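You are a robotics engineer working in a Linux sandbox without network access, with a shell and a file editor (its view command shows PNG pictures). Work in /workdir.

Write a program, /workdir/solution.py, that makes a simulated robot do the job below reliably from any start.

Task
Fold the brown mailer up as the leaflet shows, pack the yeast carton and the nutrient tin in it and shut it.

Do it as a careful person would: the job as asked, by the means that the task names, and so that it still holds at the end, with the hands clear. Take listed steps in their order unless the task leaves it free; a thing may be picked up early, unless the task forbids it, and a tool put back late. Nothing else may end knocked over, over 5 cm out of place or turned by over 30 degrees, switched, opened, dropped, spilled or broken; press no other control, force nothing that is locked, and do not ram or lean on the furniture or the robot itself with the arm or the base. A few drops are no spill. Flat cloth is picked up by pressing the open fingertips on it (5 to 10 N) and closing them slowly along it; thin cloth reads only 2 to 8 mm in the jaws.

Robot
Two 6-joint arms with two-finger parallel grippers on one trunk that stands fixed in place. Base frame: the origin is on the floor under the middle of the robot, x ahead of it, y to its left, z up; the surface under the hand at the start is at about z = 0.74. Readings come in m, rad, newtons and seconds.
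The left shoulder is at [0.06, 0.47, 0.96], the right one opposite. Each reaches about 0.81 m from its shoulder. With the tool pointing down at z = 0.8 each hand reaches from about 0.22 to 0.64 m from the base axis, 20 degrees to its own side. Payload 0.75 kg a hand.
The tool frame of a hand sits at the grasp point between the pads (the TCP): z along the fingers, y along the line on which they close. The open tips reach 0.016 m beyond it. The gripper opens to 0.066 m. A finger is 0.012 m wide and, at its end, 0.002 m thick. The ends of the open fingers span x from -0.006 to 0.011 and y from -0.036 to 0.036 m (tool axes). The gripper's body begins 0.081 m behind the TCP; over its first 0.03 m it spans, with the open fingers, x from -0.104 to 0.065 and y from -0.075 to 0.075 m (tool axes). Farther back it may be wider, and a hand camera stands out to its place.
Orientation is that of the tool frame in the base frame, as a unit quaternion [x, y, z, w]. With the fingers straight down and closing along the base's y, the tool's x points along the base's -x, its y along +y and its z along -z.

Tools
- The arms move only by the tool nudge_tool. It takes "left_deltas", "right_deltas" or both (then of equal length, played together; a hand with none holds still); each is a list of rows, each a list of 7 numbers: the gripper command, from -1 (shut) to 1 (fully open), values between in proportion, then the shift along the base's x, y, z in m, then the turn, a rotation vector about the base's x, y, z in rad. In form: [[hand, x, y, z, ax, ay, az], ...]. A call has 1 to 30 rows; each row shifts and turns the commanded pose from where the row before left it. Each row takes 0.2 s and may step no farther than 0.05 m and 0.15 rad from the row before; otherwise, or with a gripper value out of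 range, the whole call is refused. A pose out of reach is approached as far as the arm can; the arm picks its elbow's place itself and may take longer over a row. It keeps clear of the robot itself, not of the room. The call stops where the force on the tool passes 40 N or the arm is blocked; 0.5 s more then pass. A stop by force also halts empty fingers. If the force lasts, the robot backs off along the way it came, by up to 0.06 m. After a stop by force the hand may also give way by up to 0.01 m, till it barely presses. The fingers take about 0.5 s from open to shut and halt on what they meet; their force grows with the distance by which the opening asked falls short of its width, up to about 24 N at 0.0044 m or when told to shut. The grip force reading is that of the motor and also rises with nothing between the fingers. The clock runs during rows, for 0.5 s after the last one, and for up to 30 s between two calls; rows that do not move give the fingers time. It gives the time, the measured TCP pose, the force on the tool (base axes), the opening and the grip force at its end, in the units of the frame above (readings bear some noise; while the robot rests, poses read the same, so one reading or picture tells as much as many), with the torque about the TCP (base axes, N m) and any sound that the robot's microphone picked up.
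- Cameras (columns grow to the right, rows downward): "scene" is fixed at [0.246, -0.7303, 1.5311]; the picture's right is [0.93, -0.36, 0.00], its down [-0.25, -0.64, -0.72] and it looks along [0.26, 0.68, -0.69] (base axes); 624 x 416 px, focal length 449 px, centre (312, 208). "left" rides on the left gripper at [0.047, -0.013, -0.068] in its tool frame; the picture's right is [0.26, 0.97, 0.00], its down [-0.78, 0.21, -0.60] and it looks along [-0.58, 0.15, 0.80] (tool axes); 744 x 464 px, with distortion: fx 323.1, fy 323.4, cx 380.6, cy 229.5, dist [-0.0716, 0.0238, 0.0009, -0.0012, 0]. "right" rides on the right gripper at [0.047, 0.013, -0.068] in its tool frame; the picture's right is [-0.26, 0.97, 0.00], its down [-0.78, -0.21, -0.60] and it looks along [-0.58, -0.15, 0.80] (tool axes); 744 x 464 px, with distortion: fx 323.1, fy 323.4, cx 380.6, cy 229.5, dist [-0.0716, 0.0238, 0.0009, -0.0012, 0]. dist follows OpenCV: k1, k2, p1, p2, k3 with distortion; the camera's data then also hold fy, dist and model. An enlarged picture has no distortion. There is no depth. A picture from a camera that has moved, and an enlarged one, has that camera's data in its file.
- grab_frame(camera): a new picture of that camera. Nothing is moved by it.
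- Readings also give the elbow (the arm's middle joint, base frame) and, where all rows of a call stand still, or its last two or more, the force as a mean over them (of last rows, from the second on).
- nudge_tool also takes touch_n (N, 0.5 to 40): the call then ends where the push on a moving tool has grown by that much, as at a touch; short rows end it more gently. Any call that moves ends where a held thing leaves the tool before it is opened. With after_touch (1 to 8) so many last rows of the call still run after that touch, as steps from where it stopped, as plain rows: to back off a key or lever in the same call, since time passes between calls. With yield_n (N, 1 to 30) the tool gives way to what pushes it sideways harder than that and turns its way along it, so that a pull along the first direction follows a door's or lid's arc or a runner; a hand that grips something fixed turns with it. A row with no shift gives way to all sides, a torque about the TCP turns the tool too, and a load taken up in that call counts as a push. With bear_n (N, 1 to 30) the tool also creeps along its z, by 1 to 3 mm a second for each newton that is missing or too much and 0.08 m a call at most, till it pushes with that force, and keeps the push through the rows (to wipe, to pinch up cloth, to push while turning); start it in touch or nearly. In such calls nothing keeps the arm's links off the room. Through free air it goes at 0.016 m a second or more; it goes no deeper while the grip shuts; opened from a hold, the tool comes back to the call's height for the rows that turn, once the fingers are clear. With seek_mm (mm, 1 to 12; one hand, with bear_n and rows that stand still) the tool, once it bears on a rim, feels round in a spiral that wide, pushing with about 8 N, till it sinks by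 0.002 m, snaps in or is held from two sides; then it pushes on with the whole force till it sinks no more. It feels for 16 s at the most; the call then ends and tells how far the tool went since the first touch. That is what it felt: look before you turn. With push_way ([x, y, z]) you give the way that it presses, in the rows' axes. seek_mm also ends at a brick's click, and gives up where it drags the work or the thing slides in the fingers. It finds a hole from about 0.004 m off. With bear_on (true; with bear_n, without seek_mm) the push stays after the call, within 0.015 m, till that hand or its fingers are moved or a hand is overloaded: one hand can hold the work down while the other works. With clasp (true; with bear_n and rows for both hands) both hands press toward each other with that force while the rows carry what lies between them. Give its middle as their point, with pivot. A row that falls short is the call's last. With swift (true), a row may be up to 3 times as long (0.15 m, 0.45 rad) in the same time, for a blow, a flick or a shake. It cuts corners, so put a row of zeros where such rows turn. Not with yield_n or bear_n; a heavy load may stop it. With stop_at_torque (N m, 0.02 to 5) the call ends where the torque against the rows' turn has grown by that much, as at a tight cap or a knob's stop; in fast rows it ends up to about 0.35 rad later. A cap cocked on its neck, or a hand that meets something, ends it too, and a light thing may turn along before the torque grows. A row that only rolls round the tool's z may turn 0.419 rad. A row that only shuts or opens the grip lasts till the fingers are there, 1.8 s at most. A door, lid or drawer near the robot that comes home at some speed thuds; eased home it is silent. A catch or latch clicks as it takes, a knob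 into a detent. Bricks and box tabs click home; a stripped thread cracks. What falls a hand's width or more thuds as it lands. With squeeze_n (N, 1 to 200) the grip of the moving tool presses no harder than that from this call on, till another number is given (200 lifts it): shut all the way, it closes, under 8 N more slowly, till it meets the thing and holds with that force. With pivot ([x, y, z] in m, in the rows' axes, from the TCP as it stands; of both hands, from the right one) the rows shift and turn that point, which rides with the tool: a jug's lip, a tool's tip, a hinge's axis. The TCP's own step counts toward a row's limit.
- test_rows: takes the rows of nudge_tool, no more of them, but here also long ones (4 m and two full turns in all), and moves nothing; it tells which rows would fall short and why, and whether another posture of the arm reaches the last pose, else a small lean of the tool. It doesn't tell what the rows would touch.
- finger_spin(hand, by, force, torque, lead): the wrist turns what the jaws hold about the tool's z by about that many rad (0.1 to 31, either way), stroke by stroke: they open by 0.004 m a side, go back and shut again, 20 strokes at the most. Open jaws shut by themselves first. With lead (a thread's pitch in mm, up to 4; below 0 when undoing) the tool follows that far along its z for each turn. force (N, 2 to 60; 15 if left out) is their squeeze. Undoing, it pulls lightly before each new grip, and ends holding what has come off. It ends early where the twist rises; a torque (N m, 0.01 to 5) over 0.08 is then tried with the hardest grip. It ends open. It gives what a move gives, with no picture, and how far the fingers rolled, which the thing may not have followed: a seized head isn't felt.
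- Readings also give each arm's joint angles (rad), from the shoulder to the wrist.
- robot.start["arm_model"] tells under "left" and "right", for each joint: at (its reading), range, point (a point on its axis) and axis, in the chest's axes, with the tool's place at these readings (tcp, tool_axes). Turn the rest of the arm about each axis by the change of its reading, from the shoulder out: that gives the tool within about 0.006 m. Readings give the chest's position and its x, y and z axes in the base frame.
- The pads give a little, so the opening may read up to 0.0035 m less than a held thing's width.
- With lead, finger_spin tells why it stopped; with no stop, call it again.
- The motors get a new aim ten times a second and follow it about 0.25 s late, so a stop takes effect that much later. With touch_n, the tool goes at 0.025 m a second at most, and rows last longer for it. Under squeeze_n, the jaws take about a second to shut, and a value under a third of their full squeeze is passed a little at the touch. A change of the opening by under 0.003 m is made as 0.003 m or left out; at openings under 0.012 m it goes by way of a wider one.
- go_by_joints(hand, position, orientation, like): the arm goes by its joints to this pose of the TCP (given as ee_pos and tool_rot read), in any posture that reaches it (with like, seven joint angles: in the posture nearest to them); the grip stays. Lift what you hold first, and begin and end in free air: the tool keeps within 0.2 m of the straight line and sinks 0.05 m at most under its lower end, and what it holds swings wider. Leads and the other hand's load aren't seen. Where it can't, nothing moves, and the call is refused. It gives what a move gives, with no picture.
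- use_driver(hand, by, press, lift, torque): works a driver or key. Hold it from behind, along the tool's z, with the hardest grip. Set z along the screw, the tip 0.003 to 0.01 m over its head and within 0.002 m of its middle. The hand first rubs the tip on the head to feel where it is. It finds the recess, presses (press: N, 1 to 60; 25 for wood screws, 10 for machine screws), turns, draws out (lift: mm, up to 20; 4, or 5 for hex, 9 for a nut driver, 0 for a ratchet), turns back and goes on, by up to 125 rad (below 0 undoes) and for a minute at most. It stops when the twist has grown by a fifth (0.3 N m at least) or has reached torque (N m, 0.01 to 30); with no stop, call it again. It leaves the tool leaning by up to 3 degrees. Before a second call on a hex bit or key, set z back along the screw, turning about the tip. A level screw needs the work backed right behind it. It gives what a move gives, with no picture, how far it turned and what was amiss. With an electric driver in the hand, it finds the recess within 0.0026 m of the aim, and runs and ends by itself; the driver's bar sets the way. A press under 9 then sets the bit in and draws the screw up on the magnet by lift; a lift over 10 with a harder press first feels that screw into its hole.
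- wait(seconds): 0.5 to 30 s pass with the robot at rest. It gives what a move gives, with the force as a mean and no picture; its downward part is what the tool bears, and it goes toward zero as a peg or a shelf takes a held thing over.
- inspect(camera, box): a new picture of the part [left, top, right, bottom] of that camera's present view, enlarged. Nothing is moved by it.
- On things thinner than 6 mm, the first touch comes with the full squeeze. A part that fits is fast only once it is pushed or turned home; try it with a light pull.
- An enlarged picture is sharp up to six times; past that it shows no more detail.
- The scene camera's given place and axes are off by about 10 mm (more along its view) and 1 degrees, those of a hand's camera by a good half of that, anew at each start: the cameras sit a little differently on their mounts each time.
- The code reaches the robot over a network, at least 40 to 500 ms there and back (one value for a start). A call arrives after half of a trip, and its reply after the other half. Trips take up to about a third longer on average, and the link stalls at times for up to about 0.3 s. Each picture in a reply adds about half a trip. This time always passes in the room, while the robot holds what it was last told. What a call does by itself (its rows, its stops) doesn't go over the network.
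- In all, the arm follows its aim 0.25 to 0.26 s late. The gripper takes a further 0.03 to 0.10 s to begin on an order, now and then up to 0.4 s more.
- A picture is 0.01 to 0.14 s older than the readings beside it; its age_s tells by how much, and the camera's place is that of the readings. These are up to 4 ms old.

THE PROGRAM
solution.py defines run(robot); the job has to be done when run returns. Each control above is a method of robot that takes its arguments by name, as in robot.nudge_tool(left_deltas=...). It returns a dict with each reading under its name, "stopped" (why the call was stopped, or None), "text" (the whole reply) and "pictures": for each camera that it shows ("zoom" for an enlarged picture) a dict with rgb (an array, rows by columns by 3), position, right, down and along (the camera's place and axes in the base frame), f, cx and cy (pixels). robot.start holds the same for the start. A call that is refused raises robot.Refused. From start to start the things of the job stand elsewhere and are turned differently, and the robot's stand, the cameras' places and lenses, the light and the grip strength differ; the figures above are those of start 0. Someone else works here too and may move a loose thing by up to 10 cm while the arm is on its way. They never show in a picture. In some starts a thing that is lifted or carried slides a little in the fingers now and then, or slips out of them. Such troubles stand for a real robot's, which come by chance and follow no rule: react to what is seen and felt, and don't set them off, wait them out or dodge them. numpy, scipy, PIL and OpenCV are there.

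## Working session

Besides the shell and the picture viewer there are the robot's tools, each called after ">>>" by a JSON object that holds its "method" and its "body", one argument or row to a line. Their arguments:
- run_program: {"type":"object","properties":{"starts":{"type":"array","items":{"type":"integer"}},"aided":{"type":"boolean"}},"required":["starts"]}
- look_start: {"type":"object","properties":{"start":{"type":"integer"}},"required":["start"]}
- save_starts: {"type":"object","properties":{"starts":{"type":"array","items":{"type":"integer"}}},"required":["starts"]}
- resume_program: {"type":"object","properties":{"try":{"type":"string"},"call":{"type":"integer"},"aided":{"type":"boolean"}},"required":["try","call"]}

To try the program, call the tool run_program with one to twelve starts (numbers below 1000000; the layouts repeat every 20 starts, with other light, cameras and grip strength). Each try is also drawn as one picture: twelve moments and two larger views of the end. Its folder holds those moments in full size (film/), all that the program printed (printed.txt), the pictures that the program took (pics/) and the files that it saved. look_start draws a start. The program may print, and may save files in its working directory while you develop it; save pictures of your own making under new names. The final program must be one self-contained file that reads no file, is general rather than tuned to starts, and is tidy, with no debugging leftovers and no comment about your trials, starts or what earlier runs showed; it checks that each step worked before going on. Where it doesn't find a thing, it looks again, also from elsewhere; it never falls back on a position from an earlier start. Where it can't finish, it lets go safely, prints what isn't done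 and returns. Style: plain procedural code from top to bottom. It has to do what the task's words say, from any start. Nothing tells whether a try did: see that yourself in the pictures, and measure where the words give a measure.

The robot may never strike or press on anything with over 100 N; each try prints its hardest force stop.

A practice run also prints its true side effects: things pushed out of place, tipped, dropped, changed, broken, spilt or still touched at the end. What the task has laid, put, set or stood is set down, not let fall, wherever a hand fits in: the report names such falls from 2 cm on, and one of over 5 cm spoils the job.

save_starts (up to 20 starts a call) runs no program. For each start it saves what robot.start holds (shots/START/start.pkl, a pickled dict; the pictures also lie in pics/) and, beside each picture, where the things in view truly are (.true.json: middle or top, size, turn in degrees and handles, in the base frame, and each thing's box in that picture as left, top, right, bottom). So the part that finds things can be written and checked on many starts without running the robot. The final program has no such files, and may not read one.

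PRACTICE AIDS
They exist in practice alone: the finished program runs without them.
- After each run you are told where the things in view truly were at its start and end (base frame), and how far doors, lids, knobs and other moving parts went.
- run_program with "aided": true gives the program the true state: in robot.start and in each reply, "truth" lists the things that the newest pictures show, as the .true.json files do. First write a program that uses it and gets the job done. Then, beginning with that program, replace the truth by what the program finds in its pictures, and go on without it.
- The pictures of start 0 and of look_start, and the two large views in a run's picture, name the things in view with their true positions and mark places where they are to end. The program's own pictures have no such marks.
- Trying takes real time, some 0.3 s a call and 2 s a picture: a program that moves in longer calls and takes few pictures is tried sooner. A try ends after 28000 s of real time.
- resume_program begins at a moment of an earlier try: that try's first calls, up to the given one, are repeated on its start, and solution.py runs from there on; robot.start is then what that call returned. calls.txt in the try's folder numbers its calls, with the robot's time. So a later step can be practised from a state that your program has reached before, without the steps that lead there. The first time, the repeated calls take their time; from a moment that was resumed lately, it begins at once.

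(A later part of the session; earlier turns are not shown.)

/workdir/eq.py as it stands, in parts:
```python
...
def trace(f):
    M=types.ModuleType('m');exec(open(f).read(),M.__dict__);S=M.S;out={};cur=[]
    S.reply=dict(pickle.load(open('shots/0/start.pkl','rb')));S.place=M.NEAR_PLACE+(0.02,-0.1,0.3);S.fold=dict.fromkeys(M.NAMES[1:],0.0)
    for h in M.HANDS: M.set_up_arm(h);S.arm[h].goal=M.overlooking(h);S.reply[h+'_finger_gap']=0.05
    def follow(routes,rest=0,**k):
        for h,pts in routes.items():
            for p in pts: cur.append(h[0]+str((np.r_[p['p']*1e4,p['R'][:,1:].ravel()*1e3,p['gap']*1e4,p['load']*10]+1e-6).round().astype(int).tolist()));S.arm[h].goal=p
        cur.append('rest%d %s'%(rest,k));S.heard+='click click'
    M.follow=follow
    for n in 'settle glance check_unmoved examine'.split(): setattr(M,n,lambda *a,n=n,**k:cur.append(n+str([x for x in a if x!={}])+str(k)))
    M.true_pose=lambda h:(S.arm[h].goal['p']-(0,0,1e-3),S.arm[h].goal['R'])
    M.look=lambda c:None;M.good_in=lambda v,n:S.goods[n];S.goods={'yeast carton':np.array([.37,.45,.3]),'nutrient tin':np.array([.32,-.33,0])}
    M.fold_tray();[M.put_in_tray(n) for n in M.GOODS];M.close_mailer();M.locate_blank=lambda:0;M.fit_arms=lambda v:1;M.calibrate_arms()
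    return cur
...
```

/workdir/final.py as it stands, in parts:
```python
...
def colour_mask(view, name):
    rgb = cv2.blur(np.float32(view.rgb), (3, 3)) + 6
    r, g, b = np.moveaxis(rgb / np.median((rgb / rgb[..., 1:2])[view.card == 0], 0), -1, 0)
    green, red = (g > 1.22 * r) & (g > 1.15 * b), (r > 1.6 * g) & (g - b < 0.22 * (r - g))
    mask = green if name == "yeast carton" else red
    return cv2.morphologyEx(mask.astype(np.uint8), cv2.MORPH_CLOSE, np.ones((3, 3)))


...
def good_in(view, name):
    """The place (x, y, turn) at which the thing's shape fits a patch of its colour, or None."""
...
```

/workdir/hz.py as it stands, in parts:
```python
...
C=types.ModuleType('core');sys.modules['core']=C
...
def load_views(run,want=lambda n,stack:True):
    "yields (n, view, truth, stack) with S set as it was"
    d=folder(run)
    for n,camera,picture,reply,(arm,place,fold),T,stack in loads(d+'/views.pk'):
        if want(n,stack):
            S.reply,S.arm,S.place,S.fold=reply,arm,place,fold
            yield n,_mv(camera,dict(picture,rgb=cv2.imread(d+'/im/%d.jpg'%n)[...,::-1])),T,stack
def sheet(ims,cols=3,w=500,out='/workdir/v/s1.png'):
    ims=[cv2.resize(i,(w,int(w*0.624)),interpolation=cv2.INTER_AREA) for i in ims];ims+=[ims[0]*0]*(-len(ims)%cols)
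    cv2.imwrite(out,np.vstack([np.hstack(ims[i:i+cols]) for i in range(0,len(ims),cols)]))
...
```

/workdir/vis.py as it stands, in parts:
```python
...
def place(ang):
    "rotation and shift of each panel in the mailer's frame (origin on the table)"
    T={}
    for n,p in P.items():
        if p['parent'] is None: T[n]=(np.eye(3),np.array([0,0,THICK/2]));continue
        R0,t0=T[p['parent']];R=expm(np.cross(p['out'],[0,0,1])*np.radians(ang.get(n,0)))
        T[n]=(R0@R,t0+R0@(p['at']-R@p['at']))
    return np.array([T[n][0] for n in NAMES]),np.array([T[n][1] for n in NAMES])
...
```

View /workdir/v/s1.png

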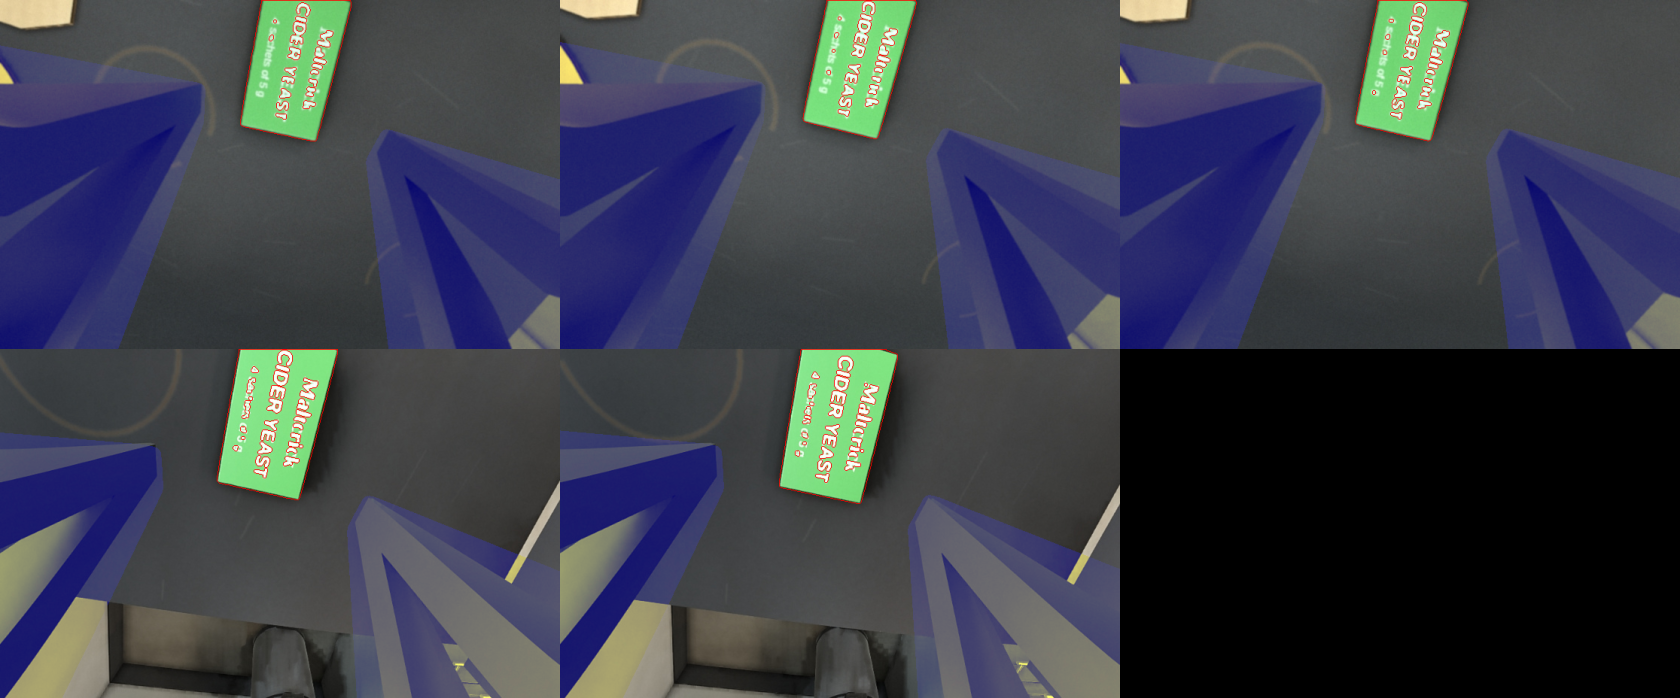

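```bash
cd /workdir && cat > t29.py <<'E'
"margins of goods detection"
from hz import *
for d in sys.argv[1:]:
    run=d.replace('runs/0','').replace('_start','.')
    if not os.path.exists(d+'/views.pk') or not os.path.exists(d+'/im'): continue
    S.neutral.clear();out=[]
    for n,v,T,st in load_views(run,lambda n,s:n<7 or 'take' in s or 'look_at' in s):
        if n<7: continue
        name='yeast carton' if v.camera=='left' else 'nutrient tin'
        l0=C.least_squares;res=[]
        def l(*a,**k):
            r=l0(*a,**k);res.append((np.sqrt(np.mean(r.fun**2))*1000,len(r.fun)));return r
        C.least_squares=l;g=C.good_in(v,name);C.least_squares=l0
        t=T.get(name);r=min(res) if res else (9,0)
        intray=t and np.linalg.norm(np.array(t['centre'][:2])-S.place[:2])<0.08
        out.append('%s%s:%d/%.1f%s'%(name[0],'T' if 'take' in st else 'I' if intray else '',r[1],r[0],'' if g is not None else '!!'))
    print(run,*out)
E
python3 t29.py runs/06[124]* > /tmp/o1 2>&1 &
python3 t29.py runs/05[5-9]* > /tmp/o2 2>&1; wait; cat /tmp/o1 /tmp/o2
```

```text
61.30 y:24/0.8 yT:24/0.4 y:24/0.7 n:24/0.5
61.32 y:24/0.4 yT:18/0.3 y:24/0.5 n:24/0.4 nT:24/0.3 n:24/0.4 y:24/0.5 yT:17/0.3 yI:17/0.4 n:24/0.3 nT:24/0.2 nI:24/0.3
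61.33 y:24/0.5 yT:18/0.3 y:24/0.6 n:24/0.4 y:24/0.6 yT:18/0.3 y:24/0.6 yT:17/0.2 yI:0/9.0!! yI:0/9.0!! yI:0/9.0!! yI:0/9.0!! yI:0/9.0!! yI:0/9.0!! yI:0/9.0!! yI:19/1.7 n:24/0.6 nT:24/0.3 nI:24/0.3
61.34 y:24/0.6 yT:24/0.3 y:24/0.8 n:24/0.7 y:24/0.9 yT:24/0.4 yI:18/0.3 n:24/0.6 nT:24/0.5 nI:24/0.4
61.37 y:24/0.7 n:24/0.7 nT:24/0.6 n:24/0.7 y:24/0.8 yT:24/0.3 yI:24/0.5 n:24/0.7 nT:24/0.5 nI:24/0.4
61.38 y:24/0.6 yT:18/0.3 y:24/0.5 n:24/0.6
61.39 y:24/0.6 yT:24/0.3 y:24/0.5 n:24/0.3 nT:24/0.1 n:24/0.3 y:24/0.5 yT:24/0.3 y:18/15.9!! y:24/9.4!! y:0/9.0!! y:0/9.0!! y:0/9.0!! y:24/9.3!! y:24/9.6!! y:0/9.0!! y:17/7.8!! y:18/16.1!! y:24/10.7!! y:0/9.0!!
61.40 y:24/0.5 yT:17/0.3 y:24/0.4 yT:18/0.4 y:24/0.5 n:24/0.7 y:24/0.6 yT:18/0.3 yI:18/0.5 n:24/0.7 nT:24/0.7 nI:24/0.3
62.25 y:24/0.6 yT:18/0.4 y:24/0.5 n:24/0.3 nT:24/0.4 n:24/0.3 y:24/0.6 yT:17/0.4 yI:24/0.4 n:24/0.3 nT:24/0.3 nI:24/0.4
62.26 y:24/0.5 yT:18/0.3 y:24/0.6 n:24/0.9 y:24/0.7 yT:24/0.4 yI:24/0.8 n:24/1.0 nT:24/0.8 nI:24/0.3
62.30 y:24/1.0 yT:24/0.4 y:24/0.6 n:24/0.5 y:24/0.6 yT:24/0.3 yI:24/0.8 n:24/0.5 nT:24/0.5 nI:24/0.3
62.33 y:24/0.6 yT:18/0.3 y:24/0.5 n:24/0.5
62.37 y:24/0.6 n:24/0.7 nT:24/0.6 n:24/0.6 y:24/0.7 yT:18/0.3 yI:24/0.4 n:24/0.7 nT:24/0.6 nI:24/0.5
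62.38 y:24/0.6 yT:19/0.3 y:24/0.6 n:24/0.5 y:24/0.5 yT:18/0.3 yI:24/0.6 n:24/0.6 nT:24/0.4 nI:24/0.5
62.39 y:24/0.6 yT:24/0.3 y:24/0.5 n:24/0.3 nT:24/0.1 n:24/0.3 y:24/0.5 yT:24/0.4 yI:24/0.7 n:24/0.4 nT:24/0.1 nI:24/0.3
62.40 y:24/0.6 yT:17/0.3 y:24/0.4 n:24/0.8 y:24/0.4 yT:17/0.3 yI:24/0.6 n:24/0.8 nT:24/0.7 nI:24/0.5
64.102 y:20/0.8 yT:17/0.3 y:24/0.7 n:24/0.6 y:24/0.7 yT:18/0.4 yI:24/0.6 n:24/0.6 nT:24/0.5 nI:24/0.3
64.105 y:24/0.8 yT:18/0.4 y:24/0.7 n:24/0.7 nT:24/0.5 n:24/0.5 y:24/0.7 yT:18/0.4 yI:24/0.4 n:24/0.6 nT:24/0.4 nI:24/0.5
64.106 y:24/0.6 yT:0/9.0!! y:24/0.7 yT:0/9.0!! y:24/0.7 yT:15/0.3 y:24/0.7 n:24/0.4 y:24/0.6 yT:18/0.3 yI:24/0.6 n:24/0.4 nT:24/0.5 nI:24/0.3
64.108 y:24/0.6 yT:24/0.4 y:24/0.5 n:24/0.4 y:24/0.4 yT:24/0.3 yI:24/0.6 n:24/0.5 nT:24/0.3 nI:24/0.5
64.110 y:24/0.5 yT:24/0.4 y:24/0.6 n:24/0.6 y:24/0.6 yT:24/0.3 yI:24/0.7 n:24/0.5 nT:24/0.6 nI:24/0.3
64.111 y:24/0.8 yT:17/0.2 y:24/0.8 n:24/0.6 y:24/0.7 yT:18/0.4 yI:24/0.7 n:24/0.4 nT:24/0.4 nI:24/0.3
64.113 y:24/0.8 yT:18/0.3 y:24/0.7 n:24/0.8 y:24/0.7 yT:17/0.3 yI:24/0.5 n:24/0.8 nT:24/0.6 nI:24/0.4
64.117 y:24/0.5 n:24/0.4 nT:24/0.4 n:24/0.5 y:24/0.4 yT:24/0.4 yI:24/0.6 n:24/0.4 nT:24/0.3 nI:24/0.4
64.118 y:24/0.8 yT:17/0.3 y:24/0.7 n:24/0.5 y:24/0.6 yT:17/0.3 yI:24/0.4 n:24/0.5 nT:24/0.4 nI:24/0.5
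64.119 y:24/0.5 yT:18/0.4 y:24/0.5 n:24/0.5 nT:24/0.2 n:24/0.4 y:24/0.4 yT:0/9.0!! y:24/0.5 yT:18/0.3 yI:18/0.4 n:24/0.4 nT:24/0.2 nI:24/0.4
64.120
64.33 y:24/0.5 yT:18/0.3 y:24/0.6 n:24/0.4 y:24/0.6 yT:17/0.3 yI:24/0.3 n:24/0.3 nT:24/0.3 nI:24/0.3
55.21 yT:24/0.4
55.22 yT:17/0.3
55.23 yT:18/0.4 nT:24/0.8
55.24 yT:24/0.4 yT:24/0.4
55.26 yT:18/0.3 yT:17/0.3
55.27 yT:17/0.3
55.31 yT:17/0.3
55.36 yT:17/0.2
56.22 yT:17/0.3 yT:17/0.3 nT:24/0.6
56.23 yT:18/0.4 nT:24/0.7 yT:15/0.3
56.24 yT:24/0.4
56.26 yT:18/0.4
56.31 yT:18/0.3 yT:18/0.5
56.36 yT:18/0.3 yT:18/0.3
57.22 y:24/1.0 yT:17/0.3 y:24/0.7 n:24/0.8
57.23 y:24/0.6 yT:17/0.4 y:24/0.6 n:24/0.7 nT:24/0.8 n:24/0.9
57.24 y:24/0.6 yT:24/0.4 y:24/0.7 n:24/0.7
57.25 y:24/0.6 yT:18/0.6 y:24/0.6 n:24/0.4 nT:24/0.4 n:24/0.3
57.26 y:24/0.5 yT:18/0.4 y:24/0.5 n:24/0.9
57.28 y:20/0.6 yT:24/0.3 y:24/0.6 n:24/0.6
57.29 y:24/0.6 yT:24/0.4 y:24/0.6 n:24/0.7
57.36 y:24/0.5 yT:17/0.4 y:24/0.7 n:18/0.5 y:24/0.5 yT:17/0.3 yI:17/0.4 n:20/0.8 nT:24/0.7 n:24/0.8 nT:24/0.7 n:24/0.8 nT:24/0.8 nI:24/0.4
58.28
59.28
```

```bash
cd /workdir && cat > /tmp/t.py <<'E'
from hz import *
ims=[]
for run,sel in (('61.32',[-3]),('64.119',[-3]),('57.36',[-6]),('61.33',[-10,-8,-3]),('61.39',[-12,-11,-7])):
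    S.neutral.clear();own=[]
    for n,v,T,st in load_views(run,lambda n,s:n<7 or 'look_at' in s):
        if n<7: continue
        name='yeast carton'
        m=colour_mask(v,name)
        im=v.rgb[...,::-1].copy();im[v.hidden>0,0]=110
        cs,_=cv2.findContours(m,cv2.RETR_LIST,cv2.CHAIN_APPROX_NONE);cv2.drawContours(im,cs,-1,(0,0,255),1)
        cv2.putText(im,'%s #%d'%(run,n),(10,450),0,0.8,(255,255,255),2)
        own.append(im)
    ims+=[own[i] for i in sel]
sheet(ims,3,560)
E
python3 - < /tmp/t.py
```

```text
(no output)
```

View /workdir/v/s1.png

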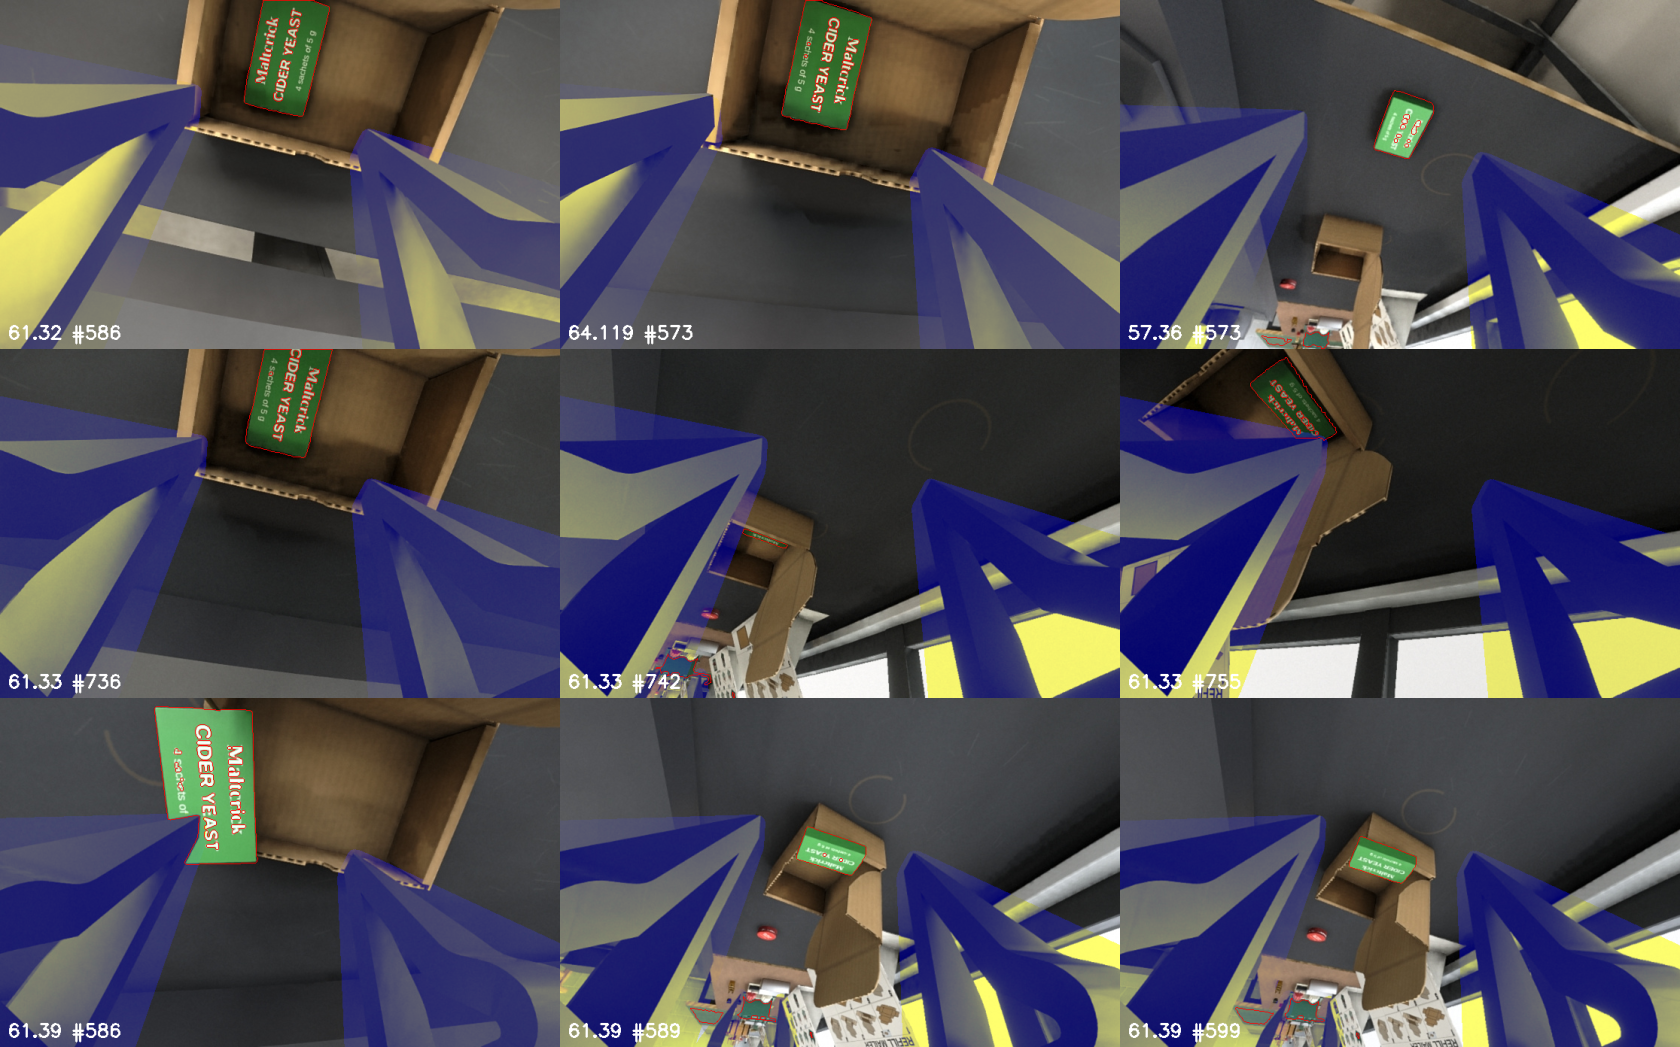

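```bash
cd /workdir && grep -B3 -A3 -h "UNFINISHED.*carry" runs/0{5,6}*/dbg.txt | cut -c1-260 | head -70; for s in 102 115 116; do echo == $s; grep -n "left the tool" runs/063_start$s/calls.txt | cut -c1-250; done; head -c 600 runs/063_start102/calls.txt
```

```text
== 102
== 115
== 116
1 1.9 s go_by_joints
2 3.4 s go_by_joints
3 5.0 s nudge_tool
4 5.1 s grab_frame
5 5.4 s grab_frame
6 5.6 s grab_frame
7 8.6 s nudge_tool
8 8.7 s grab_frame
9 8.9 s grab_frame
10 12.1 s nudge_tool
11 12.4 s grab_frame
12 12.6 s grab_frame
13 17.2 s nudge_tool
14 17.3 s grab_frame
15 17.5 s grab_frame
16 20.9 s nudge_tool
17 21.1 s grab_frame
18 21.2 s grab_frame
19 24.4 s nudge_tool
20 24.5 s grab_frame
21 24.7 s grab_frame
22 27.5 s nudge_tool
23 27.6 s grab_frame
24 27.8 s grab_frame
25 31.5 s grab_frame
26 34.5 s nudge_tool
27 34.6 s grab_frame
28 39.5 s nudge_tool
29 40.5 s nudge_tool
30 40
```

```bash
cd /workdir && for r in 061_start39 061_start40 057_start36 055_start24 055_start26 056_start22 056_start23 056_start31 056_start36; do echo == $r; grep -A4 " took" runs/$r/dbg.txt | grep -B1 -A2 "STOP\|UNFIN" | cut -c1-230; done; for s in 102 115 116; do cat runs/063_start$s/printed.txt; done
```

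```text
== 061_start39
#561  took 19 l[ -2 363  7]g49/6
#571 STOP stopped in row 5 (left hand): the held thing left the tool; the commanded pose is now the measured one
#571 UNFINISHED a hand was stopped on its way move:206 follow:201 l[10 25 33]g44/4 r[ -25 -212 224]g66/0
#571 WITHDRAW
#579 posts
== 061_start40
#38  took 19 l[145 333  6]g49/6
#40 STOP stopped in row 8 (left hand): the held thing left the tool; the commanded pose is now the measured one
#40 UNFINISHED a hand was stopped on its way move:206 follow:201 l[ 45 368 21]g20/0 r[ 37 -186  74]g66/0
#40 WITHDRAW
#48 posts
== 057_start36
== 055_start24
== 055_start26
#32  took 19 l[ 75 283  4]g49/4
#34 STOP stopped in row 11 (left hand): the held thing left the tool; the commanded pose is now the measured one
#34 UNFINISHED a hand was stopped on its way move:203 follow:197 l[ 51 477 19]g21/0 r[ 12 -43 71]g66/0
#34 WITHDRAW
#41  good carton left (392,320,-40) ('true', '(389,325,-39)', 0.74, 0)
== 056_start22
== 056_start23
== 056_start31
== 056_start36
#60  good nt tin right (215,-335,115) ('true', '(215,-342,-116)', 0.74, 0)
#63 STOP stopped in row 27 (right hand): the force on the tool passed its limit at 40 N (the readings are from after the stop); the commanded pose is now the m
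Drawing back, as a hand was stopped on its way.
Drawing back, as a hand was stopped on its way.
Drawing back, as a hand was stopped on its way.
Drawing back, as the nutrient tin is not in the hand.
The mailer is folded, packed and shut.
Drawing back, as the yeast carton is not in the hand.
The mailer is folded, packed and shut.
Drawing back, as the yeast carton is not in the hand.
The mailer is folded, packed and shut.
```

```bash
cd /workdir && cat > /tmp/t.py <<'E'
import json,glob
for d in sorted(glob.glob('shots/*'),key=lambda s:int(s.split('/')[1])):
    T={}
    for f in glob.glob(d+'/pics/*.true.json'):
        j=json.load(open(f))
        for t in (j if isinstance(j,list) else j.get('things',j)): T[t['name']]=t
    print(d[6:],' | '.join('%s %d,%d,%d'%(n[:7],t['centre'][0]*1000,t['centre'][1]*1000,t['yaw']) for n,t in sorted(T.items()) if 'centre' in t and (n=='brown mailer' or 'mailer ' not in n)))
E
python3 /tmp/t.py; cat src/e_fold.py
```

```text
0 brown m 336,55,-100 | nutrien 466,-263,156 | yeast c 536,360,-179
1 brown m 279,-92,-114 | nutrien 228,-406,31 | yeast c 313,242,77
2 brown m 333,-48,-52 | nutrien 333,-323,21 | yeast c 574,276,-111
3 brown m 274,115,-101 | nutrien 296,-227,-146 | yeast c 348,427,105
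4 brown m 342,4,-65 | nutrien 360,-313,98 | yeast c 375,361,-29
5 brown m 332,95,-88 | nutrien 427,-234,111 | yeast c 532,331,-99
6 brown m 327,-86,-90 | nutrien 498,-334,-38 | yeast c 403,198,10
7 brown m 268,21,-63 | nutrien 317,-276,7 | yeast c 405,316,141
8 brown m 305,-81,-76 | nutrien 398,-376,-137 | yeast c 403,320,-151
9 brown m 287,46,-92 | nutrien 390,-392,67 | yeast c 367,333,-162
10 brown m 269,1,-89 | nutrien 350,-369,-141 | yeast c 428,313,-61
11 brown m 368,81,-47 | nutrien 303,-418,170 | yeast c 334,341,-50
12 brown m 354,100,-75 | nutrien 407,-218,122 | yeast c 458,348,-28
13 brown m 277,-53,-82 | nutrien 371,-415,-22 | yeast c 363,313,116
14 brown m 334,-14,-128 | nutrien 465,-308,-55 | yeast c 358,333,-114
15 brown m 300,35,-92 | nutrien 393,-273,162 | yeast c 483,268,-31
16 brown m 328,-85,-74 | nutrien 215,-342,-116 | yeast c 287,336,-42
17 brown m 288,29,-72 | nutrien 469,-165,-50 | yeast c 343,436,56
18 brown m 313,-33,-60 | nutrien 278,-319,-65 | yeast c 396,275,107
19 brown m 284,-24,-83 | nutrien 445,-204,13 | yeast c 320,316,-159


# ---------------------------------------------------------------- ways to fold

def finger_skin():
    """Points on the shut fingers, measured from their tip."""
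    ring = np.array([(a, b) for a in np.linspace(-1, 1, 7) for b in np.linspace(-1, 1, 5) if max(abs(a), abs(b)) == 1])
    return np.vstack([np.c_[ring * (0.006 + 0.33 * back, 0.0025 + 0.31 * back), np.full(len(ring), -back)]
                      for back in np.arange(0, 0.066, 0.001)])


SKIN = finger_skin()


def panel_pose(name, folds):
    rotations, shifts = panel_poses(S.place, {**S.fold, **folds})
    return rotations[NAMES.index(name)], shifts[NAMES.index(name)]


def between(keys, step):
    """Rows of numbers between the key rows, at most step apart in their first column."""
    keys = np.array(keys, float)
    rows = [np.linspace(a, b, int(abs(b[0] - a[0]) / step) + 2)[1:] for a, b in zip(keys, keys[1:])]
    return np.vstack([keys[:1]] + rows)


def sprung(top):
    """The fold at which a crease rests after it has been held at top."""
    return 0.62 * (top - 5.5)


def hold(hand, u, v, heading, lean=(0, 0), gap=OPEN, force=15):
    """Press the mailer on the table with the tips of the open fingers."""
    down = dict(p=spot(u, v, BOARD + 0.006 * sin(np.hypot(*lean))), R=grip_pose(heading, lean), gap=gap)
    move(hand, backed(down, 0.09), rest=2)
    check_unmoved(hand)
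    arrive(hand, lifted(down, 0.01, step=0.02), within=0.002)
    move(hand, dict(down, step=0.004))
    bear_down(hand, force)


def work(hand, *stops, rest=0, **options):
    """Move one hand while the other, which holds the mailer down, braces against its push."""
    points, held, braces = route(hand, *stops), S.arm[OTHER[hand]].goal, []
    for point in points:
        push = point["load"] + pushing(point["load"][:3], point["p"] - held["p"]) * (0, 0, 0, 1, 1, 1)
        braces.append(dict(held, load=np.where((1, 1, 0, 0, 0, 1), -0.7 * push, held["load"])))
    return follow({hand: points, OTHER[hand]: braces}, rest, **options)


def let_go(hand):
    goal = S.arm[hand].goal
    move(hand, dict(load=NO_LOAD), dict(p=goal["p"] - 0.07 * goal["R"][:, 2], step=0.02))


def lever(hand):
    """Break the front wall's crease: one finger presses inside it, the other takes the cut edge, and the hand tips.
    The arm adds to the bite, so that the inner finger does not slide into the crease."""
    edge = np.array([-0.1217, 0.072, 0])

    def posed(angle, weight, bite=0, lifting=0, gap=None):
        R, t = panel_pose("front", {"front": angle})
        pad = spot(*edge + (OPEN - 0.002, 0, BOARD)) + 0.002 * sin(angle) * UP
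        span = R @ (edge - 0.0012 * UP) + t - pad
        half = span / np.linalg.norm(span) * (gap or np.linalg.norm(span)) / 2
        load = pushing(box_axes() @ (bite, 0, -weight), -half) + pushing(lifting * R[:, 2], half)
        lean = -np.degrees(np.arcsin(span[2] / np.linalg.norm(span)))
        return dict(p=pad + half, R=grip_pose(-90, (lean, 0)), gap=gap or 0.045, load=load)

    flat = posed(0, 0, gap=OPEN)
    arrive(hand, lifted(flat, 0.07), lifted(flat, 0.03, step=0.02), within=0.003)
    glance(hand, {})
    flat = posed(0, 0, gap=OPEN)
    arrive(hand, lifted(flat, 0.007, step=0.01))
    move(hand, dict(flat, step=0.003), posed(0, 14, gap=OPEN))
    move(hand, posed(0, 14, 5), rest=7, squeeze_n=8)
    angles = np.r_[1.5, 3, 6, 10:46:5]
    move(hand, *[posed(angle, 14, 5, np.interp(angle, (0, 10, 30), (1, 4, 2))) for angle in angles], rest=2)
    end = posed(45, 0, gap=OPEN)
    free = lifted(end, 0.1, R=flat["R"], step=0.03)
    move(hand, dict(gap=OPEN), end, backed(end, 0.03, step=0.006), free, squeeze_n=200)
    S.fold["front"] = 18


def pry(hand, crease, panel, edge, way, facing, bite, top):
    """Raise a panel: the closing finger bites on its cut edge, along way, and lifts it by friction."""
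    way = np.r_[way, 0] / np.linalg.norm(way)

    def rim(angle):
        R, t = panel_pose(panel, {crease: angle})
        return R @ np.r_[edge, -BOARD / 2] + t

    def posed(angle, gap, force, clear=0.004):
        tool = grip_pose(np.degrees(np.arctan2(way[1], way[0])) + facing, 10 * way[:2])
        inward = box_axes() @ (way * cos(10) + UP * sin(10))
        toe = rim(angle) + under * tool[:, 2] - clear * box_axes() @ way
        return dict(p=toe + inward * OPEN / 2, R=tool, gap=gap, load=pushing(box_axes() @ force, -inward * OPEN / 2))

    under = 0
    beside = posed(S.fold[crease], OPEN, 0 * UP)
    arrive(hand, dict(beside, p=beside["p"] + 0.06 * UP), dict(p=beside["p"] + 0.03 * UP, step=0.02), within=0.003)
    glance(hand, {crease: 4})
    start = S.fold[crease]
    under = np.clip(rim(start)[2] - TABLE, 0, 0.018)
    beside = posed(start, OPEN, 0 * UP)
    arrive(hand, backed(beside, 0.02 + under), backed(beside, 0.006 + under, step=0.01), within=0.0015)
    move(hand, dict(beside, step=0.003), posed(start, OPEN, -4 * UP * (under < 0.004)), rest=1, squeeze_n=bite / 2)
    work(hand, posed(start, 0.03, 0.5 * bite * way), rest=8)
    top = top if under > 0.004 else 32
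    for part in np.array_split(np.r_[start + 1, start + 2, np.arange(start + 4, top + 1, 4)], 1 + (top > 40)):
        work(hand, *[dict(posed(angle, 0.03, 0.5 * bite * way + UP), step=0.005) for angle in part], rest=3)
    move(hand, {}, rest=18 * (top > 40))
    work(hand, *[posed(angle, OPEN, 0 * UP, 0.008) for angle in np.linspace(top, 0.5 * top, 5)], squeeze_n=200)
    move(hand, dict(p=S.arm[hand].goal["p"] + box_axes() @ (0, 0.05 * SIDE[hand], 0.02), step=0.02))
    S.fold[crease] = 8 if top < 40 else 24


def sweep(hand, crease, panel, edge, heading, bite, end, sway, deep=0.012):
    """Raise a panel with the pad of one open finger, first by friction on its cut edge, then from behind."""
    start, length = S.fold[crease], (edge - PANELS[crease].crease[:2]) @ PANELS[crease].way[:2]
    way = -PANELS[crease].way
    first, last = np.clip(length * sin(start) - 0.001, 0, deep), max(deep, 0.015)

    def posed(angle, force, clear=0.0):
        R, t = panel_pose(panel, {crease: angle})
        tilt = np.interp(angle, (40, 90), (8, 0))
        aslant = np.interp(angle, (50, 150), sway)
        tool = grip_pose(heading, (tilt * way + aslant * np.cross(UP, way))[:2])
        inward = box_axes() @ (way * cos(tilt) + UP * sin(tilt))
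        under = np.interp(angle, (45, 90), (first, last)) * (-tool[:, 2] if angle + tilt < 90 else -R @ way)
        toe = R @ np.r_[edge, -BOARD / 2] + t - under - clear * box_axes() @ way + 0.005 * abs(sin(aslant)) * UP
        return dict(p=toe + inward * OPEN / 2, R=tool, gap=OPEN, load=pushing(box_axes() @ force, -inward * OPEN / 2))

    def biting(angle):
        inward = np.interp(angle, (15, 45), (1, 0.7))
        upward = np.interp(angle, (0, 10, 40, 90, 150), (0, 0.5, 0.3, 0, -0.8))
        return posed(angle, bite * (inward * way + upward * UP))

    beside = posed(start, 0 * UP, 0.005 + 0.3 * first)
    arrive(hand, backed(beside, 0.07), backed(beside, 0.008, step=0.02), within=0.002)
    work(hand, dict(beside, step=0.003), dict(posed(start, 0 * UP, 0.002), step=0.003))
    for low, high in ((max(start, 0), 100), (100, end)):
        work(hand, *map(biting, np.linspace(low, high, 16)[1:]), rest=2)
    move(hand, {}, rest=20)
    back = [posed(angle, 0 * UP, 0.004) for angle in np.linspace(end, 0.5 * end, 6)]
    work(hand, *back, dict(p=back[-1]["p"] + 0.08 * UP, step=0.02))
    S.fold[crease] = sprung(end - 10)


def pinching(panel, folds, at, toward, facing):
    """The pose with a panel between the pads; the tips' place and the fingers' way are given on the flat blank."""
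    R, t = panel_pose(panel, folds)
    y, z = facing * UP, np.array([cos(toward), sin(toward), 0])
    return dict(p=R @ np.r_[at, 0] + t, R=R @ np.c_[np.cross(y, z), y, z])


def pinch(hand, panel, at, toward, facing, loose, as_if=None, gap=0.03):
    """Take a standing panel between the pads, the hand turned as if the folds were as given."""
    R = pinching(panel, as_if or {}, at, toward, facing)["R"]
    before = backed(dict(pinching(panel, {}, at, toward, facing), R=R), 0.045, gap=gap)
    arrive(hand, lifted(before, min(0.06, TABLE + 0.265 - before["p"][2])), before, within=0.003)
    glance(hand, loose)
    arrive(hand, dict(pinching(panel, {}, at, toward, facing), R=R, step=0.01), within=0.0015)
    move(hand, dict(gap=0), rest=4)


def unpinch(hand, back=0.025):
    move(hand, dict(load=NO_LOAD), dict(gap=0.024), rest=3)
    free = backed(S.arm[hand].goal, back)
    move(hand, dict(free, step=0.015), dict(p=free["p"] + 0.06 * UP))


def twist(hand, panel, at, toward, facing, top):
    """Pinch a flap, turn it about its crease, hold it there to set, and ease it back to where it rests."""
    def posed(angle):
        return pinching(panel, {panel: angle}, at, toward, facing)

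    pinch(hand, panel, at, toward, facing, {PANELS[panel].parent: 3, panel: 5})
    move(hand, *map(posed, np.linspace(S.fold[panel], top, 24)), rest=18)
    move(hand, *map(posed, np.linspace(top, sprung(top), 9)))
    unpinch(hand)
    S.fold[panel] = sprung(top - 7)


def hold_front(hand):
    """Hold the tray down by its front wall, which is set upright by it."""
    grip = (-0.097, SIDE[hand] * 0.04), -SIDE[hand] * 28, -SIDE[hand]
    pinch(hand, "front", *grip, {"front": 4}, {"front": 92})
    move(hand, dict(pinching("front", {"front": 90}, *grip), step=0.004), dict(load=pressing(12)))


def drag_tray(place):
    """Take the mailer by its standing front wall and slide it over the table."""
    grip = (-0.1, 0.022), -9, -1
    pinch("left", "front", *grip, {"front": 4}, {"front": 90})
    S.place = place
    move("left", dict(pinching("front", {"front": 90}, *grip), step=0.008), rest=3)
    settle("left", within=0.002)
    unpinch("left")


def slide_blank(place):
    """Press the flat blank with both hands, well away from its creases, and slide it toward the place.
    It trails the fingers, so they go a little farther."""
    start = S.place
    place = start + (place - start) / max(1, np.linalg.norm(place[:2] - start[:2]) / 0.1)
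    choices = ((-0.02, 0.122), (0.03, 0.122), (0.088, 0.115))
    holds = {hand: min([(u, s * v, BOARD) for u, v in choices], key=lambda at: max(0.28 - spot(*at)[0], 0))
             for hand, s in SIDE.items()}
    follow({hand: route(hand, dict(p=spot(*holds[hand]) + 0.07 * UP, R=attitude(0, (0, -s * 8)), gap=0))
            for hand, s in SIDE.items()}, rest=2)
    check_unmoved("left")
    follow({hand: route(hand, dict(p=spot(*holds[hand]) + 0.015 * UP)) for hand in HANDS}, rest=2)
    settle(*HANDS, within=0.003)
    stops = {hand: [dict(p=spot(*holds[hand]), step=0.004), dict(load=pressing(10))] for hand in HANDS}
    count = int(max(np.linalg.norm(place[:2] - start[:2]) / 0.006, abs(place[2] - start[2]) / 0.04)) + 1
    for share in np.linspace(0, 1.08, count + 1)[1:]:
        S.place = start + (place - start) * share
        for hand in HANDS:
            way = spot(*holds[hand]) - stops[hand][0]["p"]
            drag = pushing(6 * way / (np.linalg.norm(way) + 0.003))
            stops[hand].append(dict(p=spot(*holds[hand]), load=pressing(10) + drag))
    follow({hand: route(hand, *stops[hand]) for hand in HANDS}, rest=2)
    follow({hand: route(hand, dict(load=NO_LOAD), dict(p=spot(*holds[hand]) + 0.07 * UP, step=0.015))
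            for hand in HANDS})
    S.place = place


def bring(place, slack=1):
    """Slide the mailer until it is seen near the place."""
    for ease in (1, 1, 1, 1.3, 1.3, 1.6, 2, 2):
        if np.all(np.abs(S.place - place) < max(slack, ease) * np.array([0.008, 0.015, 0.05])):
            return
        attempt(slide_blank if S.fold["front"] < 60 else drag_tray, place)
        examine()
    raise Unfinished("the mailer would not slide into reach")


BACK_GRIP = ("right back ear", (0.094, -0.131), 149, -1)


def set_back(angle):
    """Turn the back wall, which the right hand holds by its ear."""
    ear, *grip = BACK_GRIP
    move("right", *[dict(pinching(ear, {"back": wall, ear: fold}, *grip), step=0.004, load=pressing(4))
                    for wall, fold in np.linspace((S.fold["back"], S.fold[ear]), (angle, 75), 5)], rest=1)
    S.fold.update({"back": angle, ear: 75})


def against(panel, folds, at, R):
    """Where the tip of the shut fingers is when they touch the panel's outer face, with the tip over the point at."""
    axes, t = panel_pose(panel, folds)
    skin = SKIN @ R.T @ axes + np.r_[at, 0]
    over = panel_at(skin) == NAMES.index(panel)
    return axes @ np.r_[at, -skin[over, 2].max(initial=0) - BOARD / 2] + t, axes[:, 2]


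def push(hand, panel, at, R, top, force):
    """Fold a flap further with the shut fingers, hold it there to set, and ease it back."""
    def posed(angle, clear=0.0):
        p, inward = against(panel, {panel: angle}, at, R)
        return dict(p=p - clear * inward, R=R, gap=0, load=pushing(force * inward * (clear == 0)))

    beside = backed(posed(S.fold[panel], 0.009), 0.04)
    arrive(hand, dict(beside, p=beside["p"] + 0.06 * UP), beside, within=0.003)
    glance(hand, {PANELS[panel].parent: 3, panel: 8})
    arrive(hand, dict(posed(S.fold[panel], 0.009), step=0.02), within=0.002)
    work(hand, *map(posed, np.linspace(S.fold[panel], top, 18)), rest=18)
    back = [posed(angle, 0.006) for angle in np.linspace(top, 0.55 * top, 8)]
    free = backed(back[-1], 0.04, step=0.02)
    work(hand, *back, free, dict(p=free["p"] + box_axes() @ (-0.035, 0, 0.06)))
    S.fold[panel] = sprung(0.94 * top)


def side_pose(hand, v, z, lean, gap):
    """The pose with the pad of the finger on the hand's own side ending at (v, z), the hand leant to that side."""
    s = SIDE[hand]
    middle = spot(-0.032, s * (v - cos(lean) * gap / 2), z + sin(lean) * gap / 2)
    pitch = np.radians(-10 if hand == "right" else 0)
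    return dict(p=middle, R=grip_pose(0, (0, -s * lean)) @ turn((0, pitch, 0)), gap=gap)


def side_folds(hand, wall, slope, bow):
    """A side's folds, from the outer wall's angle, the inner wall's slope and the fold of its own crease."""
    return {hand + " outer": wall, hand + " top": slope - wall - bow, hand + " inner": bow}


def tab_edge(hand, folds):
    """Where the lower edge of the inner wall's tabs is, as (v, z) on the hand's own side."""
    R, t = panel_pose(hand + " inner", folds)
    return ((R @ (0, SIDE[hand] * 0.2218, -BOARD / 2) + t - spot(0, 0)) @ box_axes() * (0, SIDE[hand], 1))[1:]


def at_tab(hand, folds, lean, under, gap, clear=0.0, force=(0, 0)):
    """The pose with the outer finger's pad on the tab's edge, its tip past it by under, pushing (inward, up)."""
    toe = tab_edge(hand, folds) - under * np.array([sin(lean), cos(lean)]) + (clear, 0)
    return dict(side_pose(hand, *toe, lean, gap), load=pushing(box_axes() @ (0, -SIDE[hand] * force[0], force[1])))


def pry_side(hand):
    """Bite on the tab of the flat inner wall and lift it by friction, so that it rests off the table."""
    beside = at_tab(hand, {}, 12, 0, OPEN, 0.004)
    arrive(hand, backed(beside, 0.09), backed(beside, 0.04), within=0.003)
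    glance(hand, {})
    beside = at_tab(hand, {}, 12, 0, OPEN, 0.004)
    arrive(hand, backed(beside, 0.007, step=0.015), within=0.0015)
    move(hand, dict(beside, step=0.003), at_tab(hand, {}, 12, 0, OPEN, 0.004, (0, -4)), rest=1, squeeze_n=4)
    work(hand, dict(at_tab(hand, {}, 12, 0, OPEN, 0.004, (4, 0)), gap=0.034), rest=8)
    keys = between([(0, 0, 0, 12, 0.058), (34, 4, 15, 14, 0.056), (49, 4, 16, 20, 0.045), (66, 4, 14, 32, 0.04)], 2)
    for part in np.array_split(keys, 2):
        poses = [at_tab(hand, side_folds(hand, wall, slope, bow), lean, 0, gap, force=(3, 1))
                 for slope, wall, bow, lean, gap in part]
        work(hand, *[dict(pose, gap=0.034, step=0.005) for pose in poses], rest=1)
    move(hand, {}, rest=10)
    move(hand, dict(gap=OPEN), squeeze_n=200)
    move(hand, dict(backed(at_tab(hand, side_folds(hand, 0, 35, 5), 20, 0, OPEN, 0.006), 0.03), step=0.01))
    S.fold.update(side_folds(hand, 3, 13, 0))


def raise_side(hand):
    """Sweep the inner wall up, pinch it, and draw the outer wall upright by it."""
    outer, top, inner = (f"{hand} {name}" for name in ("outer", "top", "inner"))
    arrive(hand, backed(at_tab(hand, {}, 15, 0, OPEN, 0.006), 0.04), within=0.003)
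    glance(hand, {top: 12})
    if tab_edge(hand, {})[1] < 0.003:
        raise Unfinished("the side fell back flat")
    wall, bow, slope = S.fold[outer], S.fold[inner], S.fold[outer] + S.fold[top] + S.fold[inner]

    def posed(slope, lean, under, gap, wall=wall, **more):
        return at_tab(hand, side_folds(hand, wall, slope, bow), lean, under, gap, **more)

    def gripping(wall, slope, pull=0):
        return dict(posed(slope, 90 - slope, 0.026, BOARD, wall, force=(pull * sin(wall), pull * cos(wall))), gap=0)

    under = np.clip(tab_edge(hand, {})[1] - 0.002, 0, 0.016)
    beside = posed(slope, 15, under, OPEN, clear=0.006)
    arrive(hand, backed(beside, under + 0.008, step=0.015), within=0.002)
    move(hand, dict(beside, step=0.004))
    keys = [(slope, 15, under, OPEN), (max(slope, 48) + 1, 20, 0.018, 0.045), (max(slope, 68) + 2, 20, 0.026, 0.016)]
    work(hand, *[posed(*key, force=(1.5, 0.5)) for key in between(keys, 3)], rest=1)
    move(hand, gripping(wall, 70), rest=4)
    if S.reply[hand + "_finger_gap"] < 0.0008:
        raise Unfinished("the inner wall was missed")
    work(hand, *[gripping(angle, 70 + angle * 0.18, 1.5) for angle in np.linspace(wall, 80, 18)], rest=8)
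    move(hand, *[gripping(*key) for key in np.linspace((80, 84), (44, 70), 6)])
    move(hand, dict(gap=0.03), rest=3)
    move(hand, backed(S.arm[hand].goal, 0.045, step=0.015))
    S.fold.update(side_folds(hand, 35, 58, 10))


def leading(hand, v, z, lean, gap):
    """The pose over a side wall with the tip of the finger inside the tray at (v, z)."""
    s = SIDE[hand]
    middle = spot(-0.018, s * (v + cos(lean) * gap / 2), z - sin(lean) * gap / 2)
    heading = s * (2.5 * max(lean - 18, 0) - 180)
    return dict(p=middle, R=grip_pose(heading, (0, -s * lean)) @ turn((0, np.radians(10), 0)), gap=gap)


def lead_through(hand, *keys):
    work(hand, *[dict(leading(hand, *key), step=0.006) for key in keys])


def swing_side(hand):
    """Push the side upright with one finger and tip the inner wall over the ears."""
    def behind(wall):
        return *tab_edge(hand, {hand + " outer": wall}) + (-0.003, -0.018), 3, OPEN

    wall, top, bow = (S.fold[f"{hand} {name}"] for name in ("outer", "top", "inner"))
    if wall + top + bow < 100:
        first = leading(hand, *np.add(behind(wall), (0.02, 0, 0, 0)))
        keys = [behind(angle) for angle in np.linspace(wall, 65, 3)]
        keys += [(0.072, 0.103, 13, OPEN), (0.053, 0.087, 16, OPEN)]
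    else:  # the inner wall already hangs inward: straddle the ridge instead
        first = leading(hand, 0.102, 0.090, 24, 0.052)
        keys = [(0.099, 0.063, 24, 0.052), (0.075, 0.070, 24, 0.052), (0.052, 0.070, 18, 0.054)]
    arrive(hand, lifted(first, 0.06, R=grip_pose(-SIDE[hand] * 90)), lifted(first, 0.06), first, within=0.003)
    lead_through(hand, *keys)


def lower_side(hand):
    """Lead the inner wall down into the tray, while the other finger goes down outside the outer wall."""
    S.fold.update(side_folds(hand, 50, 160, 64))
    lead_through(hand, (0.044, 0.070, 18, OPEN), (0.040, 0.053, 15, 0.058), (0.045, 0.032, 8, 0.051),
                 (0.056, 0.020, 3, 0.042), (0.066, 0.014, 0, 0.033))
    settle(hand, within=0.003)


def seat_side(hand):
    """Close the jaws until the tabs stand over their slots, stroke the inner wall down until they click,
    and press the ridge home."""
    def jaws(z, gap, force=0):
        load = pushing(box_axes() @ (0, -2 * SIDE[hand], -force))
        return dict(leading(hand, 0.0898, z, 0, 0), gap=gap, load=load, step=0.002)

    S.heard = ""
    for gap, squeeze in ((0.0095, 10), (0.0085, 8), (0.0102, 13)):
        move(hand, jaws(0.0175, gap), rest=4)
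        move(hand, jaws(0.013, gap), rest=3)
        move(hand, dict(gap=0), rest=6, squeeze_n=squeeze)
        move(hand, jaws(0.009, 0, 12), {}, {}, jaws(0.011, 0))
        if "click" in S.heard:
            break
        move(hand, dict(gap=0.018), {}, jaws(0.017, 0.018), rest=3, squeeze_n=200)
    move(hand, dict(gap=0.04, load=NO_LOAD), rest=2, squeeze_n=200)
    ridge = leading(hand, 0.0868, 0.064, 0, 0)
    move(hand, dict(leading(hand, 0.069, 0.085, 0, 0.04), step=0.015), dict(gap=0), rest=2)
    arrive(hand, lifted(ridge, 0.008), within=0.002)
    with suppress(Unfinished):
        move(hand, dict(ridge, step=0.004), dict(load=pressing(19)), rest=3)
    if S.heard.count("click") >= 2:
        S.fold.update(side_folds(hand, 90, 270, 87))
        S.fold.update({"front": 89, "back": 88, hand + " front ear": 90, hand + " back ear": 90})
    away = spot(-0.04, SIDE[hand] * 0.17, 0.15)
    move(hand, dict(load=NO_LOAD), lifted(ridge, 0.04), dict(p=away), dict(R=grip_pose(-SIDE[hand] * 90)))
```

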